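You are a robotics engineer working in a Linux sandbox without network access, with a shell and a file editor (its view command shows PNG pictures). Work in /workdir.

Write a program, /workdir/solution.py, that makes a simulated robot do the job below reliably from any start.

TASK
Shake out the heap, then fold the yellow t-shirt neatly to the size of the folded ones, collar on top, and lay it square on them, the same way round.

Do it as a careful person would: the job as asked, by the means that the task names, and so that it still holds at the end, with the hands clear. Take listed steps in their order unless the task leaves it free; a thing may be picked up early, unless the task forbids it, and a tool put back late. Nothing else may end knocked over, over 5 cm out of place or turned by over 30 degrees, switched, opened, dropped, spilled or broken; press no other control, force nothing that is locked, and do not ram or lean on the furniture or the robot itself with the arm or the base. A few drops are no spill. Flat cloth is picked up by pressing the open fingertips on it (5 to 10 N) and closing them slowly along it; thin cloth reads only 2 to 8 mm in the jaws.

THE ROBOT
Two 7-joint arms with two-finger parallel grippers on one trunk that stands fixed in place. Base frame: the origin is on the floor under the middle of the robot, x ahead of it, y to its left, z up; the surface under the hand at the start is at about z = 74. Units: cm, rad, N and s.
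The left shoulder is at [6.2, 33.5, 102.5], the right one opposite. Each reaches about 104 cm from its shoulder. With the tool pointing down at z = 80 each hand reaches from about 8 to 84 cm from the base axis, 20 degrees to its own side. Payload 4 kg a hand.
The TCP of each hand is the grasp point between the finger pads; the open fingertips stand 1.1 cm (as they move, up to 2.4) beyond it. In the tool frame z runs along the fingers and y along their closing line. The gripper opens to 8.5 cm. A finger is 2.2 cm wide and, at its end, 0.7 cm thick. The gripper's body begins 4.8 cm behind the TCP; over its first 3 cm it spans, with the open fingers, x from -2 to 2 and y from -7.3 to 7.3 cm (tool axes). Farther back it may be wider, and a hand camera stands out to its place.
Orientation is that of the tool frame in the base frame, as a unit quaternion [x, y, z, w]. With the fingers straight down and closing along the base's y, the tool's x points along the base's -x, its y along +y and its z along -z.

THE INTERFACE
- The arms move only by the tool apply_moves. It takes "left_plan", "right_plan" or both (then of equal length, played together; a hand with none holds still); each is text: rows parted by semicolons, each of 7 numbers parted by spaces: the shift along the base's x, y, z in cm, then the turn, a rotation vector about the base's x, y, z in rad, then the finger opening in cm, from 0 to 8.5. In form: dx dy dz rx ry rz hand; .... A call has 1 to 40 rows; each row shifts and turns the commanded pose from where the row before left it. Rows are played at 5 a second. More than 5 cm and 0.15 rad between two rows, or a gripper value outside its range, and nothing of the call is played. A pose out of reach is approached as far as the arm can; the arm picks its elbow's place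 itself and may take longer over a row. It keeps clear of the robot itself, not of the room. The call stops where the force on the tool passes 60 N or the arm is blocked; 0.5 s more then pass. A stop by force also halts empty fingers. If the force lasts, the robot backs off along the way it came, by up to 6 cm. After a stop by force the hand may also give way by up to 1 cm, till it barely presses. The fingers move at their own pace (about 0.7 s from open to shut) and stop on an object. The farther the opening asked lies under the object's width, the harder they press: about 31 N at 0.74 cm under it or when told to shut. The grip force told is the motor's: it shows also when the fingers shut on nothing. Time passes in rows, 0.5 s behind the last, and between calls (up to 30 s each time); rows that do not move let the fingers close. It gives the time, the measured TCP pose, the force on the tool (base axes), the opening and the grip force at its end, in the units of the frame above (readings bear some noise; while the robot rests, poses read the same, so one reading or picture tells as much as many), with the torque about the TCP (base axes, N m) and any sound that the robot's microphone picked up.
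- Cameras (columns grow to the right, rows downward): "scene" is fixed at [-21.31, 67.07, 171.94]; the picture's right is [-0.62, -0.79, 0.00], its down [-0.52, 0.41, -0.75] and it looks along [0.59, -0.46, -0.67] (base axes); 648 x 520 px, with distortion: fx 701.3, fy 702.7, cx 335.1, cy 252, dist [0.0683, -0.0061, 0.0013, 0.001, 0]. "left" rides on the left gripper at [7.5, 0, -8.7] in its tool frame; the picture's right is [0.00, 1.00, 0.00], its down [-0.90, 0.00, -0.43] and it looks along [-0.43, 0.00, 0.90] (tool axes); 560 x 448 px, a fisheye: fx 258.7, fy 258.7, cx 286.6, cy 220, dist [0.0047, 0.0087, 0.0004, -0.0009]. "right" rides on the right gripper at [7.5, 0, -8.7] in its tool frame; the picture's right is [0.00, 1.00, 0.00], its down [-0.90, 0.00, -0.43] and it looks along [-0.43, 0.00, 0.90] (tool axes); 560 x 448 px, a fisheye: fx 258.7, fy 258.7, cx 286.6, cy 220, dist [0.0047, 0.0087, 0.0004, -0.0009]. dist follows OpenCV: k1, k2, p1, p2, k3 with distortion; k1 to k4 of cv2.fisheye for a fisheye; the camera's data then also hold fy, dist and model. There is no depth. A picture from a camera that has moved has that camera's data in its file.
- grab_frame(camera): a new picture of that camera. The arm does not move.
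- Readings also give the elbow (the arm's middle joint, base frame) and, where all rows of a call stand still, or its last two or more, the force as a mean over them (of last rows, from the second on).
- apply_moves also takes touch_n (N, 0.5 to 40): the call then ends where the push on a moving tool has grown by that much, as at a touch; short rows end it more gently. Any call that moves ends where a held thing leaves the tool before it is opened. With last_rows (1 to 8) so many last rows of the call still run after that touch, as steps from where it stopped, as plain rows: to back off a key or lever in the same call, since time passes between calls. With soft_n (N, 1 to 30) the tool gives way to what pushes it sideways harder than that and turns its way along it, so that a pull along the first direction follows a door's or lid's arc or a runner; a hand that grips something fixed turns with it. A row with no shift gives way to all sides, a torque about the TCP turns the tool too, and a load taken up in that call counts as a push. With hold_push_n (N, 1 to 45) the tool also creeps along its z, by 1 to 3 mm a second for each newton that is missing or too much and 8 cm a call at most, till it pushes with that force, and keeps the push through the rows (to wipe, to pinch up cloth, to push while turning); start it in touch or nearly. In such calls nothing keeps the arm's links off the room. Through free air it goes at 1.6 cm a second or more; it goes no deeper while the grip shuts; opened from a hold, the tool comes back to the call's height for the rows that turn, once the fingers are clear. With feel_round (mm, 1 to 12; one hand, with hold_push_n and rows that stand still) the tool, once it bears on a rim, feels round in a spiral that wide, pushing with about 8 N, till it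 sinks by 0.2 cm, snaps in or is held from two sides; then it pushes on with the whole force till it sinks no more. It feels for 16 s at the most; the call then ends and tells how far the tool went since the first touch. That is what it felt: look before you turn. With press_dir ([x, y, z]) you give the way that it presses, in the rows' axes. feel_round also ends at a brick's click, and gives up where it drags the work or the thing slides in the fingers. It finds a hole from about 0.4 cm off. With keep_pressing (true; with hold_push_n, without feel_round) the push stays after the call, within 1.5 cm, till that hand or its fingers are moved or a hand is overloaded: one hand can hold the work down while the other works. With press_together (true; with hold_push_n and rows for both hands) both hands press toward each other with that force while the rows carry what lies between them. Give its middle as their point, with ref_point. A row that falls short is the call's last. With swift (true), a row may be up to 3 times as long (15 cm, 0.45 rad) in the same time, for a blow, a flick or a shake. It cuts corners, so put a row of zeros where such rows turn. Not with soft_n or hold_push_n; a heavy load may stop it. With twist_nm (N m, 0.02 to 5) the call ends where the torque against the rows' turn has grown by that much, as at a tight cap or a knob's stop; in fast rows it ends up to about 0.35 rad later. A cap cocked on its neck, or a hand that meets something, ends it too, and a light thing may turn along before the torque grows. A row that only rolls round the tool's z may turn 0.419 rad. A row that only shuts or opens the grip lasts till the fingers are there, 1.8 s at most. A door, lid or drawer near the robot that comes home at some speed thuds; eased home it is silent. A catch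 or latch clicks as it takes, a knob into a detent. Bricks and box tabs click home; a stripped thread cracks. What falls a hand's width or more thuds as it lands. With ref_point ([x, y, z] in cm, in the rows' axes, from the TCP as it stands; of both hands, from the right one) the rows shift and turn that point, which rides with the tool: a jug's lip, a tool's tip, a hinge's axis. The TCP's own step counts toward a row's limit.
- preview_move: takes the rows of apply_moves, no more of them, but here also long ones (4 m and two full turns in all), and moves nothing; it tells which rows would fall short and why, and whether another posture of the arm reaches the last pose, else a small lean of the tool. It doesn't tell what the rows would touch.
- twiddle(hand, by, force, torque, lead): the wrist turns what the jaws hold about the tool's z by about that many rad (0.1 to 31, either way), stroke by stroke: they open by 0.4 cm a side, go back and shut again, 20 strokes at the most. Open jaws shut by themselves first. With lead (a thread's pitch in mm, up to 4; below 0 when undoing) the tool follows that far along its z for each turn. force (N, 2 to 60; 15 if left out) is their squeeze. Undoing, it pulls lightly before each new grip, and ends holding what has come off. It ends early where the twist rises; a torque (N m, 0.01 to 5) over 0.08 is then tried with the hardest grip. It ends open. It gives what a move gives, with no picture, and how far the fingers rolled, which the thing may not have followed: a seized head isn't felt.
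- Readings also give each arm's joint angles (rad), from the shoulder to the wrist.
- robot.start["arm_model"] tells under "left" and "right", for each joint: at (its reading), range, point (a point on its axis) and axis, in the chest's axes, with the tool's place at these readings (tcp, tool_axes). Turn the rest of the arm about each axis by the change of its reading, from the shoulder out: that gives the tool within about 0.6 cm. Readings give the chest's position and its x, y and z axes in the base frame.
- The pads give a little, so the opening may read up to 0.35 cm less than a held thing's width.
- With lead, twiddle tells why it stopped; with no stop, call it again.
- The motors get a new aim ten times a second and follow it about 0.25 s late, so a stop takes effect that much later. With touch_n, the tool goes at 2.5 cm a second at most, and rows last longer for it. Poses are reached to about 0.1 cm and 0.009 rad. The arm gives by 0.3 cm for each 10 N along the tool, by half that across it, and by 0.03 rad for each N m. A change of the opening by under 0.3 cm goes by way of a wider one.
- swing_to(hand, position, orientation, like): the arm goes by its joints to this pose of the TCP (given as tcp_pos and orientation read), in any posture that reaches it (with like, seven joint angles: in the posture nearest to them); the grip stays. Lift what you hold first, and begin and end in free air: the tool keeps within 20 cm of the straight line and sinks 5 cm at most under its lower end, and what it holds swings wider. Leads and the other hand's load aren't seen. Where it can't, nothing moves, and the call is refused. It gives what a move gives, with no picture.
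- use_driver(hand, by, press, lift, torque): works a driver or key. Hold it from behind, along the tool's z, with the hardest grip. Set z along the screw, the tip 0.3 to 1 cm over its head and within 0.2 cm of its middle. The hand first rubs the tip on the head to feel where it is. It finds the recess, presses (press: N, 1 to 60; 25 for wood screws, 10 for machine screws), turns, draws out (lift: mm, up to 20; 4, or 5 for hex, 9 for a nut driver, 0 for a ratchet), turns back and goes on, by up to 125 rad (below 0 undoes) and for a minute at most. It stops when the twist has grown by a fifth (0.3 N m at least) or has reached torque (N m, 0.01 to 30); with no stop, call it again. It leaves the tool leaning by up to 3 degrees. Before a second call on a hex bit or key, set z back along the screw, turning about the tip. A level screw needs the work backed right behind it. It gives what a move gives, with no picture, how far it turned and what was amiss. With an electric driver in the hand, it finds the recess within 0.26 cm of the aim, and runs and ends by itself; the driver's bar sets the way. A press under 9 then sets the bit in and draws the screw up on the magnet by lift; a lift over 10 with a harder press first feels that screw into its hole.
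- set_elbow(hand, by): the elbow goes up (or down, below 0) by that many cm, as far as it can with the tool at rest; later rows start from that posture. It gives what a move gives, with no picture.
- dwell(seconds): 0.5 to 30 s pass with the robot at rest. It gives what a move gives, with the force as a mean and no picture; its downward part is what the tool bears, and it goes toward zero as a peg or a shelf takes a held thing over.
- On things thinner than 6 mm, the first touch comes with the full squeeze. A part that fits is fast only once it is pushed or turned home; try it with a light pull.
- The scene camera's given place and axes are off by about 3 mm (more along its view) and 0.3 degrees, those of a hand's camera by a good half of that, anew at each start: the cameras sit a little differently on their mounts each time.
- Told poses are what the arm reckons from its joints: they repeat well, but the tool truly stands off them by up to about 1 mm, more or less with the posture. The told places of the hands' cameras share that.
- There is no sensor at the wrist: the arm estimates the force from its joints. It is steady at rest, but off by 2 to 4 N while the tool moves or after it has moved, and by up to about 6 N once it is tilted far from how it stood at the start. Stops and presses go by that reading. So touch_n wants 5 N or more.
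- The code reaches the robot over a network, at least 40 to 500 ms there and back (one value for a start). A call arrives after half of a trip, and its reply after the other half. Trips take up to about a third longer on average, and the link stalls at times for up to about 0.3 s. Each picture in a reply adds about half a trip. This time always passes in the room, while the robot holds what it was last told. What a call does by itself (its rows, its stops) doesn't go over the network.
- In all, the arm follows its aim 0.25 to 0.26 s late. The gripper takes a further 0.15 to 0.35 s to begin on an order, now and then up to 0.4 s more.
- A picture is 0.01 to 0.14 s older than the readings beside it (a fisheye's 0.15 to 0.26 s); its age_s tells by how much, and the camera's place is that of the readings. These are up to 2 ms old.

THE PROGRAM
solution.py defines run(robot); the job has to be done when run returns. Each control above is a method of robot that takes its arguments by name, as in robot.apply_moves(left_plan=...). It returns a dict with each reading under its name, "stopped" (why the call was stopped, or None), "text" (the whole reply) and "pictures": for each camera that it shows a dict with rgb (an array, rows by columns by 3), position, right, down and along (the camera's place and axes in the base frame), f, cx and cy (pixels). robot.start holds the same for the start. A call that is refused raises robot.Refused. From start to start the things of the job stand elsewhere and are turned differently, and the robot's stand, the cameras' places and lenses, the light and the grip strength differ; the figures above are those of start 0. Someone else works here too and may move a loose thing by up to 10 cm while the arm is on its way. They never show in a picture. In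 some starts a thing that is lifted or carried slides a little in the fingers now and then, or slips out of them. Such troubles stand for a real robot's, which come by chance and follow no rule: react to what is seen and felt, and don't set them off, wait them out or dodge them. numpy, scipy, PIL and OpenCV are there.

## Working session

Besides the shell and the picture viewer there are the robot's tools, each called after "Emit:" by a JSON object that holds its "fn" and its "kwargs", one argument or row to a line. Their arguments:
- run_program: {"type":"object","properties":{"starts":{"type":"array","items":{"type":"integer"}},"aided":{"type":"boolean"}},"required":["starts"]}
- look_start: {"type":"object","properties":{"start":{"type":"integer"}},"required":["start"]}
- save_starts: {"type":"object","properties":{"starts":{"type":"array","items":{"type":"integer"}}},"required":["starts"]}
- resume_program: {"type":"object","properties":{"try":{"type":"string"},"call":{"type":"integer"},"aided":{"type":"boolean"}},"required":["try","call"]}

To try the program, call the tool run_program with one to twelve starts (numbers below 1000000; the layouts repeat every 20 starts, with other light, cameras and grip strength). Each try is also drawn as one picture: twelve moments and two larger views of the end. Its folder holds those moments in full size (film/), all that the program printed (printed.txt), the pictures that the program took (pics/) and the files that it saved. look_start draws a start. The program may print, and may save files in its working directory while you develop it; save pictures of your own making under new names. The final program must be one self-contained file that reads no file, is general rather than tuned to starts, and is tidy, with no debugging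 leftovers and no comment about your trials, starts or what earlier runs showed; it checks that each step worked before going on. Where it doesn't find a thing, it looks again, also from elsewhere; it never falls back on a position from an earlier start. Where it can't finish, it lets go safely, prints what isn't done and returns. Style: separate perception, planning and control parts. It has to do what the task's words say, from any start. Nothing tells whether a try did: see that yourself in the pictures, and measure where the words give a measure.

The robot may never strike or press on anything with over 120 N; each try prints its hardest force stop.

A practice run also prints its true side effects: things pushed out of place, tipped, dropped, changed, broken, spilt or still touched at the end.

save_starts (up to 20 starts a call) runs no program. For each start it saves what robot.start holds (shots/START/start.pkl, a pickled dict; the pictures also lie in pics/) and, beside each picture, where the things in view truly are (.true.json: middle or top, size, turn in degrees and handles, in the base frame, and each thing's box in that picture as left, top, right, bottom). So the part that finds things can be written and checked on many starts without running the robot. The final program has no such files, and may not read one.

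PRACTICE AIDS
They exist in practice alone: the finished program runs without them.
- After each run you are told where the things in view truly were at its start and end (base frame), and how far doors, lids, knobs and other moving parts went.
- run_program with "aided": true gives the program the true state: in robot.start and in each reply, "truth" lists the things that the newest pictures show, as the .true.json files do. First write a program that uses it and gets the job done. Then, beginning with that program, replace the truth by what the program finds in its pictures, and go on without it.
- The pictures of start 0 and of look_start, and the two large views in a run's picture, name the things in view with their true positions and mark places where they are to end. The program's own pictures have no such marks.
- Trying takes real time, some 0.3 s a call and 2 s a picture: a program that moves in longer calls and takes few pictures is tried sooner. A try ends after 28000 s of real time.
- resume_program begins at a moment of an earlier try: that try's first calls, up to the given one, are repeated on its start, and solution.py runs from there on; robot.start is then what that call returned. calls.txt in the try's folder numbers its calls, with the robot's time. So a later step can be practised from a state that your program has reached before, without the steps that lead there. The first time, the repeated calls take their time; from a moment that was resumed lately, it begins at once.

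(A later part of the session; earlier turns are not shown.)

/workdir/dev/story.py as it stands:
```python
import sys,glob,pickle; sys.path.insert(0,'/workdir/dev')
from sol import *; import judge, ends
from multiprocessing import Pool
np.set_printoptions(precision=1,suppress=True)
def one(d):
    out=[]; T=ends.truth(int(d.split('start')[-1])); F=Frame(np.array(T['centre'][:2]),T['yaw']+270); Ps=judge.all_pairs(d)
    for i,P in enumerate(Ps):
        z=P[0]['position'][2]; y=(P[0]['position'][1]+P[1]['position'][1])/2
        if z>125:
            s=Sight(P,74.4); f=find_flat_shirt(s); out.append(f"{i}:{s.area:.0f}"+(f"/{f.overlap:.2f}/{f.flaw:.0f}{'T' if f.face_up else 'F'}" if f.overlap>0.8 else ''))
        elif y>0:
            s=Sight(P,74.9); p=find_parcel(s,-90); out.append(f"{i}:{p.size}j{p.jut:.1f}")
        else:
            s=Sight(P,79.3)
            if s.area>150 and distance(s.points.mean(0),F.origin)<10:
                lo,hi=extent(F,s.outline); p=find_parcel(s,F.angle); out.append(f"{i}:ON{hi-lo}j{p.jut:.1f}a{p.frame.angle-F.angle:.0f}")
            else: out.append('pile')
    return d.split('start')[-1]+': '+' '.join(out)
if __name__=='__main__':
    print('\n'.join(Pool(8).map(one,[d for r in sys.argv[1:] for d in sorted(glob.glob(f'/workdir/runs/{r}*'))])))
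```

```bash
cd /workdir; python3 dev/story.py 058 | sed -E 's/ [0-9]+:[0-9]+\/[^ ]*/ f/g; s/ [0-9]+:[0-9]+\b/ ./g'; python3 dev/judge.py 058; cmp solution.py runs/058_start470/solution.py && echo same
```

```text
432: pile . . . . . . . . . . . . . . f . 17:[15.4 38.8]j0.6 18:[15.7 19.6]j0.3 pile 20:ON[18.4 20.2]j0.9a-1 21:ON[18.4 20.1]j0.8a0
435: pile . . . . . f 7:[16.1 38.6]j0.5 8:[16.3 19.3]j0.5 pile 10:ON[18.1 20.9]j0.9a6 11:ON[18.2 21.1]j0.7a7
437: pile . . . . . . . f f f 11:[16.  38.6]j0.3 12:[16.6 19.8]j0.4 pile 14:ON[18.8 21. ]j0.8a-3 15:ON[19.3 21. ]j0.9a-2
438: pile . . . f 5:[15.8 38. ]j1.1 6:[17.1 18.7]j0.3 pile 8:ON[18.1 21.3]j0.9a4 9:ON[18.3 21.6]j0.9a4
440: pile . . . . . f f f 9:[15.7 38.9]j0.3 10:[16.  19.6]j0.3 pile 12:ON[18.5 20.1]j0.8a2 13:ON[18.5 20.5]j0.9a4
441: pile . . . . . . . . f f f 12:[15.5 37.6]j0.7 13:[16.  18.5]j0.2 pile 15:ON[18.2 20.3]j0.9a-2 16:ON[18.5 20.6]j1.0a-2
442: pile . . . . f f f 8:[16.9 38.4]j0.6 9:[18.  19.2]j0.2 pile 11:ON[19.1 20.7]j0.7a0 12:ON[19.1 20.8]j0.7a-2
447: pile . . . f 5:[15.2 38.6]j0.2 6:[15.5 18.9]j0.3 . . . . . . . . f f f 18:[16.1 38.4]j0.6 19:[16.8 19.2]j0.5 pile 21:ON[18.5 20.8]j0.8a-4 22:ON[18.5 21.1]j0.7a-4
449: pile . . . . f 6:[16.2 38.8]j0.3 7:[16.4 19. ]j0.4 pile 9:ON[19.2 20.6]j1.1a-2 10:ON[19.2 20.7]j1.0a-3
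451: pile . . . f 5:[15.8 38.8]j0.8 6:[16.2 19.2]j0.3 pile 8:ON[18.8 20.8]j1.9a0 9:ON[18.9 21.1]j1.5a2 10:ON[17.9 21.3]j0.7a2
454: pile . . . . f f f 8:[15.2 38.8]j0.8 9:[16.  19.8]j0.4 pile 11:[15.6 19.1]j0.6 12:ON[17.5 20.8]j1.2a-0 13:ON[17.1 20.9]j1.0a-2
470: pile . . . . f f f 8:[15.7 37.5]j0.5 9:[16.3 19. ]j0.5 pile 11:ON[17.5 20.2]j0.7a1 12:ON[18.  20.8]j0.6a2
432 looks 22 ext [18.4 20.1] box [17.  19.8] edge_off 1.4 jut 0.8 ang 0 top [79.3 80.2 80.7]
435 looks 12 ext [18.2 21.1] box [17.1 20. ] edge_off 1.3 jut 0.7 ang 7 top [79.3 80.2 80.8]
437 looks 16 ext [19.3 21. ] box [17.5 20.7] edge_off 2.0 jut 0.9 ang -2 top [79.9 80.5 80.9]
438 looks 10 ext [18.3 21.6] box [16.7 21. ] edge_off 1.5 jut 0.9 ang 4 top [79.8 80.7 81.1]
440 looks 14 ext [18.5 20.5] box [17.2 20.1] edge_off 0.6 jut 0.9 ang 4 top [79.7 80.4 80.8]
441 looks 17 ext [18.5 20.6] box [16.8 20.1] edge_off 1.1 jut 1.0 ang -2 top [79.7 80.4 80.9]
442 looks 13 ext [19.1 20.8] box [18.1 20.2] edge_off 1.2 jut 0.7 ang -2 top [79.9 80.8 81.4]
447 looks 23 ext [18.5 21.1] box [17.1 20.9] edge_off 1.1 jut 0.7 ang -4 top [79.9 80.3 80.7]
449 looks 11 ext [19.2 20.7] box [17.6 20.2] edge_off 2.0 jut 1.0 ang -3 top [79.9 80.8 81.1]
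451 looks 11 ext [17.9 21.3] box [16.6 20.9] edge_off 0.9 jut 0.7 ang 2 top [79.7 80.7 81.4]
454 looks 14 ext [17.1 20.9] box [15.3 20.5] edge_off 1.3 jut 1.0 ang -2 top [80.9 81.4 81.8]
470 looks 13 ext [18.  20.8] box [17.  20.4] edge_off 0.9 jut 0.6 ang 2 top [79.8 80.7 81.4]
same
```

View /tmp/a.png

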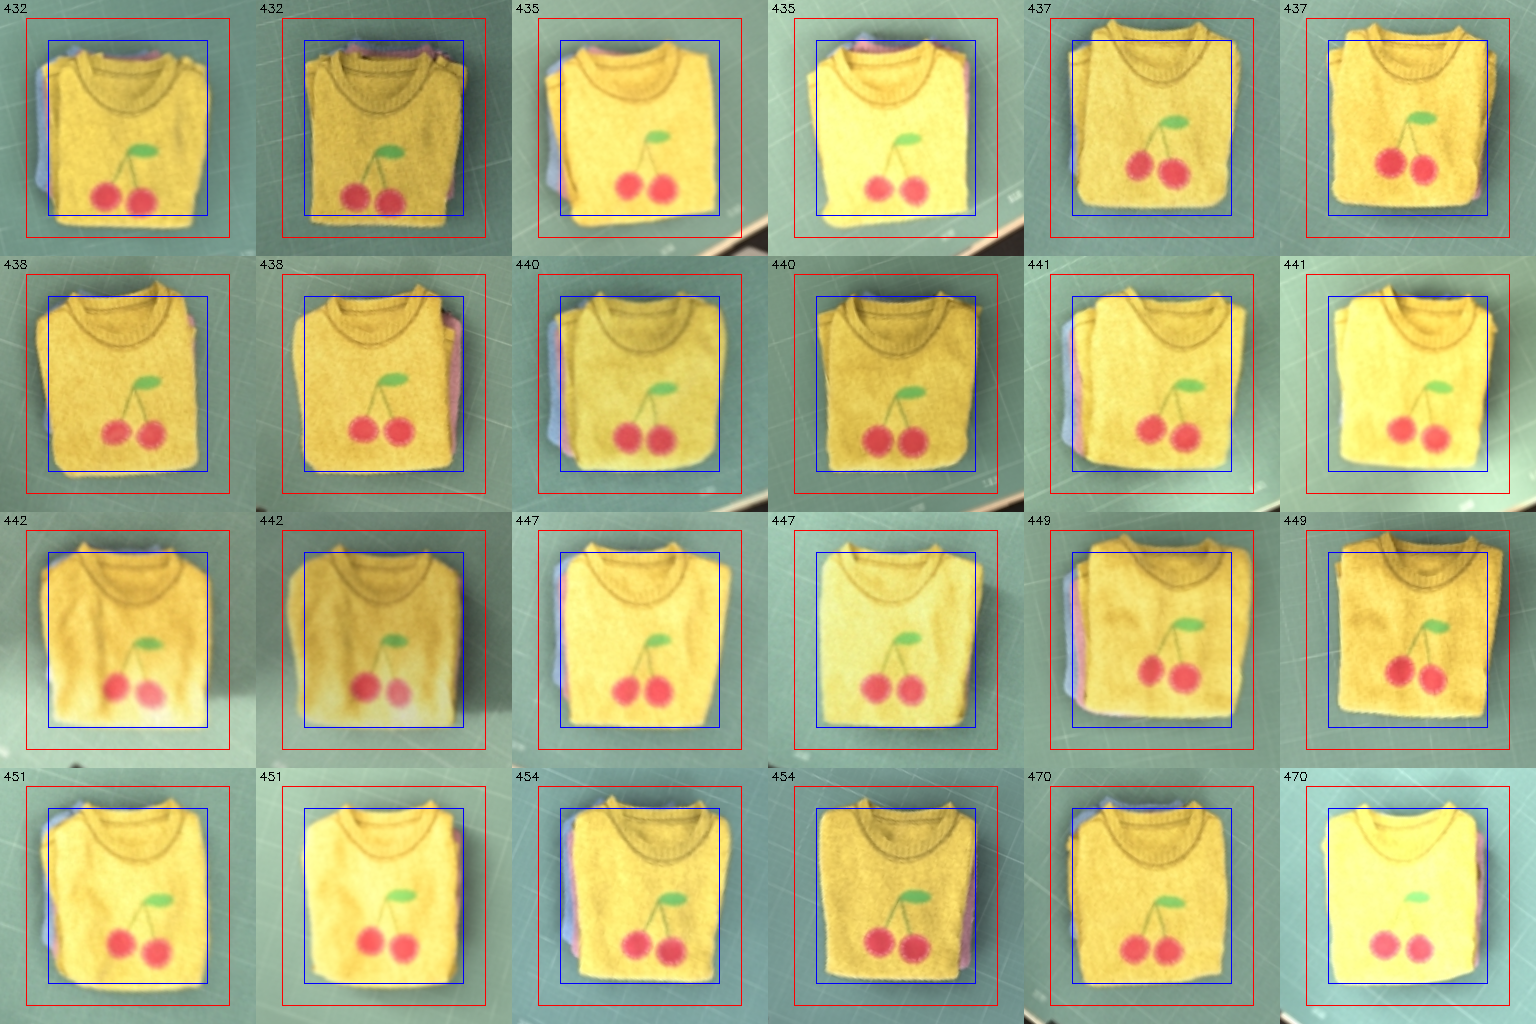

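```bash
cd /workdir && cmp solution.py dev/final_058.py && echo identical && wc -l solution.py && python3 -m py_compile solution.py && grep -nE "open\(|pickle|np\.load|imread|imwrite|truth" solution.py; python3 dev/judge.py 058 2>&1 | tail -40
```

```text
identical
1133 solution.py
432 looks 22 ext [18.4 20.1] box [17.  19.8] edge_off 1.4 jut 0.8 ang 0 top [79.3 80.2 80.7]
435 looks 12 ext [18.2 21.1] box [17.1 20. ] edge_off 1.3 jut 0.7 ang 7 top [79.3 80.2 80.8]
437 looks 16 ext [19.3 21. ] box [17.5 20.7] edge_off 2.0 jut 0.9 ang -2 top [79.9 80.5 80.9]
438 looks 10 ext [18.3 21.6] box [16.7 21. ] edge_off 1.5 jut 0.9 ang 4 top [79.8 80.7 81.1]
440 looks 14 ext [18.5 20.5] box [17.2 20.1] edge_off 0.6 jut 0.9 ang 4 top [79.7 80.4 80.8]
441 looks 17 ext [18.5 20.6] box [16.8 20.1] edge_off 1.1 jut 1.0 ang -2 top [79.7 80.4 80.9]
442 looks 13 ext [19.1 20.8] box [18.1 20.2] edge_off 1.2 jut 0.7 ang -2 top [79.9 80.8 81.4]
447 looks 23 ext [18.5 21.1] box [17.1 20.9] edge_off 1.1 jut 0.7 ang -4 top [79.9 80.3 80.7]
449 looks 11 ext [19.2 20.7] box [17.6 20.2] edge_off 2.0 jut 1.0 ang -3 top [79.9 80.8 81.1]
451 looks 11 ext [17.9 21.3] box [16.6 20.9] edge_off 0.9 jut 0.7 ang 2 top [79.7 80.7 81.4]
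454 looks 14 ext [17.1 20.9] box [15.3 20.5] edge_off 1.3 jut 1.0 ang -2 top [80.9 81.4 81.8]
470 looks 13 ext [18.  20.8] box [17.  20.4] edge_off 0.9 jut 0.6 ang 2 top [79.8 80.7 81.4]
```

```bash
cd /workdir && python3 dev/story.py 058 2>&1 | tail -80; sed -n 1,200p dev/judge.py
```

```text
432: pile 1:270 2:403 3:459 4:634 5:432 6:651 7:733 8:451 9:314 10:344 11:464 12:396 13:525 14:840 15:1145/0.95/0F 16:846 17:[15.4 38.8]j0.6 18:[15.7 19.6]j0.3 pile 20:ON[18.4 20.2]j0.9a-1 21:ON[18.4 20.1]j0.8a0
435: pile 1:230 2:357 3:547 4:865 5:814 6:1118/0.96/0F 7:[16.1 38.6]j0.5 8:[16.3 19.3]j0.5 pile 10:ON[18.1 20.9]j0.9a6 11:ON[18.2 21.1]j0.7a7
437: pile 1:269 2:591 3:749 4:873 5:713 6:503 7:923 8:1142/0.96/0T 9:1059/0.88/16F 10:1177/0.94/0F 11:[16.  38.6]j0.3 12:[16.6 19.8]j0.4 pile 14:ON[18.8 21. ]j0.8a-3 15:ON[19.3 21. ]j0.9a-2
438: pile 1:236 2:412 3:888 4:1134/0.95/0F 5:[15.8 38. ]j1.1 6:[17.1 18.7]j0.3 pile 8:ON[18.1 21.3]j0.9a4 9:ON[18.3 21.6]j0.9a4
440: pile 1:268 2:483 3:743 4:822 5:841 6:1130/0.96/0T 7:1045/0.87/16F 8:1141/0.96/0F 9:[15.7 38.9]j0.3 10:[16.  19.6]j0.3 pile 12:ON[18.5 20.1]j0.8a2 13:ON[18.5 20.5]j0.9a4
441: pile 1:226 2:349 3:610 4:829 5:686 6:546 7:776 8:837 9:1139/0.97/0T 10:1034/0.88/8F 11:1050/0.93/0F 12:[15.5 37.6]j0.7 13:[16.  18.5]j0.2 pile 15:ON[18.2 20.3]j0.9a-2 16:ON[18.5 20.6]j1.0a-2
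442: pile 1:274 2:561 3:707 4:862 5:1151/0.95/0T 6:1012/0.86/21F 7:1129/0.97/0F 8:[16.9 38.4]j0.6 9:[18.  19.2]j0.2 pile 11:ON[19.1 20.7]j0.7a0 12:ON[19.1 20.8]j0.7a-2
447: pile 1:239 2:446 3:919 4:1116/0.97/0F 5:[15.2 38.6]j0.2 6:[15.5 18.9]j0.3 7:292 8:396 9:674 10:622 11:540 12:638 13:857 14:850 15:1127/0.97/0T 16:1033/0.88/19F 17:1127/0.95/0F 18:[16.1 38.4]j0.6 19:[16.8 19.2]j0.5 pile 21:ON[18.5 20.8]j0.8a-4 22:ON[18.5 21.1]j0.7a-4
449: pile 1:241 2:367 3:617 4:870 5:1150/0.96/0F 6:[16.2 38.8]j0.3 7:[16.4 19. ]j0.4 pile 9:ON[19.2 20.6]j1.1a-2 10:ON[19.2 20.7]j1.0a-3
451: pile 1:240 2:430 3:625 4:1123/0.93/0F 5:[15.8 38.8]j0.8 6:[16.2 19.2]j0.3 pile 8:ON[18.8 20.8]j1.9a0 9:ON[18.9 21.1]j1.5a2 10:ON[17.9 21.3]j0.7a2
454: pile 1:274 2:620 3:723 4:839 5:1135/0.96/0T 6:1012/0.85/29F 7:1104/0.95/0F 8:[15.2 38.8]j0.8 9:[16.  19.8]j0.4 pile 11:[15.6 19.1]j0.6 12:ON[17.5 20.8]j1.2a-0 13:ON[17.1 20.9]j1.0a-2
470: pile 1:270 2:591 3:694 4:855 5:1135/0.96/0T 6:1038/0.87/17F 7:1095/0.96/0F 8:[15.7 37.5]j0.5 9:[16.3 19. ]j0.5 pile 11:ON[17.5 20.2]j0.7a1 12:ON[18.  20.8]j0.6a2
"""Measures the end of tries of the self-contained program against the true place of the pile."""
import sys,glob,json,re,cv2,numpy as np
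sys.path.insert(0,'/workdir/dev'); import sol, ends, relief
from multiprocessing import Pool
def load(f):
    d=json.load(open(f[:-4]+'.json')); d={k:(np.array(v) if isinstance(v,list) else v) for k,v in d.items()}; d['rgb']=cv2.imread(f)[...,::-1].copy(); return d
def pairs(d):
    fs=[f for f in sorted(glob.glob(d+'/pics/*.png')) if not f.split('/')[-1].startswith('000')]
    return [(a,b) for a,b in zip(fs,fs[1:]) if 'left' in a.split('/')[-1] and 'right' in b.split('/')[-1]]
def all_pairs(d):
    Ps=[[load(a),load(b)] for a,b in pairs(d)]; off=[sol.mat_offset(P) for P in Ps]
    return [sol.aligned(P,off) for P in Ps]
def one(d,n=256):
    st=int(d.split('start')[-1]); T=ends.truth(st); Ps=all_pairs(d); P=Ps[-1]
    F=sol.Frame(np.array(T['centre'][:2]),T['yaw']+270); k=n/29; uv=(np.mgrid[:n,:n][::-1].transpose(1,2,0)-n/2)/k; out=[]
    s=sol.Sight(P,79.3); lo,hi=sol.extent(F,s.outline); p=sol.find_parcel(s,F.angle); half=np.array([9,9.95])
    h,c,u,v=relief.relief(P,F,np.arange(78,83.5,0.1)); m=(abs(u)<7)&(abs(v)<8)&(c>0.3)
    txt=f"{st} looks {len(Ps)} ext {(hi-lo).round(1)} box {p.size.round(1)} edge_off {abs(np.r_[lo+half,hi-half]).max():.1f} jut {p.jut:.1f} ang {p.frame.angle-F.angle:.0f} top {np.percentile(h[m],[5,50,95]).round(1) if m.any() else ''}"
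    for i in (0,1):
        v=sol.from_above(P[i],79.3,F.world(uv))[...,::-1].copy()
        for m,c in((0,(255,0,0)),(2.5,(0,0,255))): cv2.rectangle(v,(int(n/2-(9+m)*k),int(n/2-(9.95+m)*k)),(int(n/2+(9+m)*k),int(n/2+(9.95+m)*k)),c,1)
        cv2.putText(v,str(st),(3,12),0,.4,(0,0,0),1); out.append(v)
    return txt,out
if __name__=='__main__':
    R=Pool(8).map(one,[d for r in sys.argv[1:] for d in sorted(glob.glob(f'/workdir/runs/{r}*'),key=lambda d:int(d.split('start')[-1]))])
    print('\n'.join(r[0] for r in R)); ims=[v for r in R for v in r[1]]
    while len(ims)>6 and len(ims)%6: ims.append(ims[0]*0)
    cv2.imwrite('/tmp/a.png',np.vstack([np.hstack(ims[i:i+6]) for i in range(0,len(ims),6)]))
```

View /tmp/a.png

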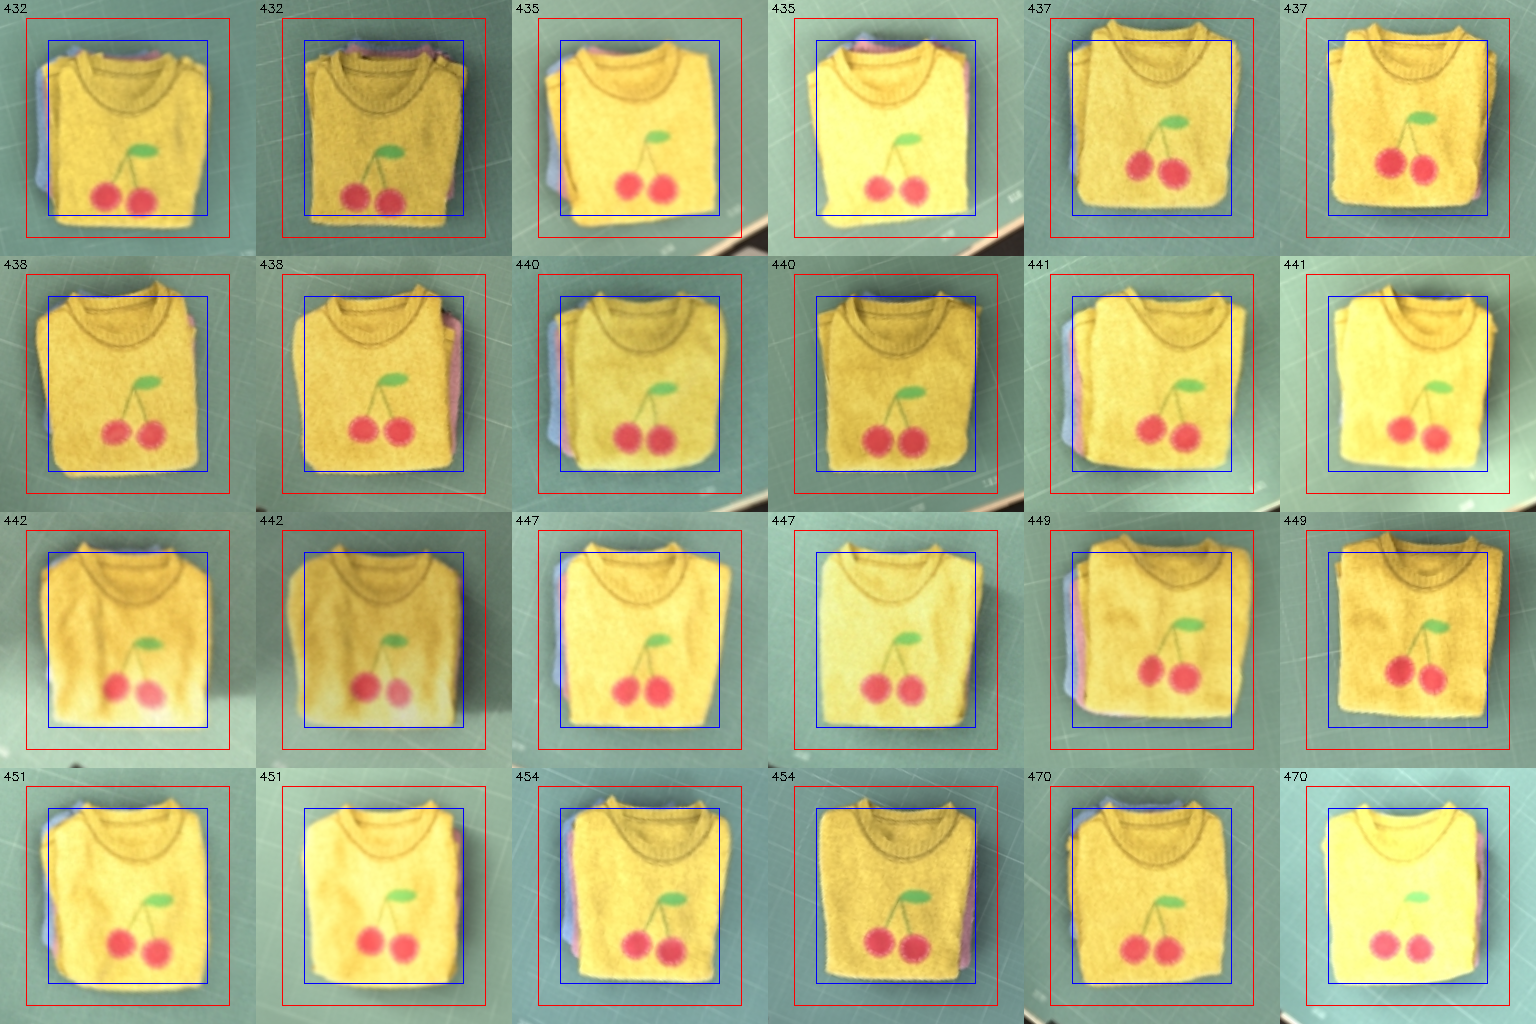

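```bash
cd /workdir && for d in runs/058*; do echo "== $d"; ls $d | tr '\n' ' '; echo; cat $d/printed.txt | head -20; grep -iE "slip|left the|leaves|thud|stopp|drop" $d/calls.txt | head -8; done; head -12 $(ls -d runs/058* | head -1)/calls.txt
```

```text
== runs/058_start432
calls.txt film film.png pics printed.txt solution.py 
The shirt lies folded on the pile.
== runs/058_start435
calls.txt film film.png pics printed.txt solution.py 
The shirt lies folded on the pile.
== runs/058_start437
calls.txt film film.png pics printed.txt solution.py 
The shirt lies folded on the pile.
== runs/058_start438
calls.txt film film.png pics printed.txt solution.py 
The shirt lies folded on the pile.
== runs/058_start440
calls.txt film film.png pics printed.txt solution.py 
The shirt lies folded on the pile.
== runs/058_start441
calls.txt film film.png pics printed.txt solution.py 
The shirt lies folded on the pile.
== runs/058_start442
calls.txt film film.png pics printed.txt solution.py 
The shirt lies folded on the pile.
== runs/058_start447
calls.txt film film.png pics printed.txt solution.py 
The shirt lies folded on the pile.
== runs/058_start449
calls.txt film film.png pics printed.txt solution.py 
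The shirt lies folded on the pile.
== runs/058_start451
calls.txt film film.png pics printed.txt solution.py 
The shirt lies folded on the pile.
== runs/058_start454
calls.txt film film.png pics printed.txt solution.py 
The shirt lies folded on the pile.
== runs/058_start470
calls.txt film film.png pics printed.txt solution.py 
The shirt lies folded on the pile.
1 4.0 s apply_moves
2 4.2 s grab_frame
3 4.5 s grab_frame
4 7.3 s apply_moves
5 7.5 s grab_frame
6 7.9 s grab_frame
7 11.1 s apply_moves
8 13.4 s apply_moves
9 14.9 s apply_moves
10 16.3 s apply_moves
11 17.8 s apply_moves
12 19.9 s apply_moves
```

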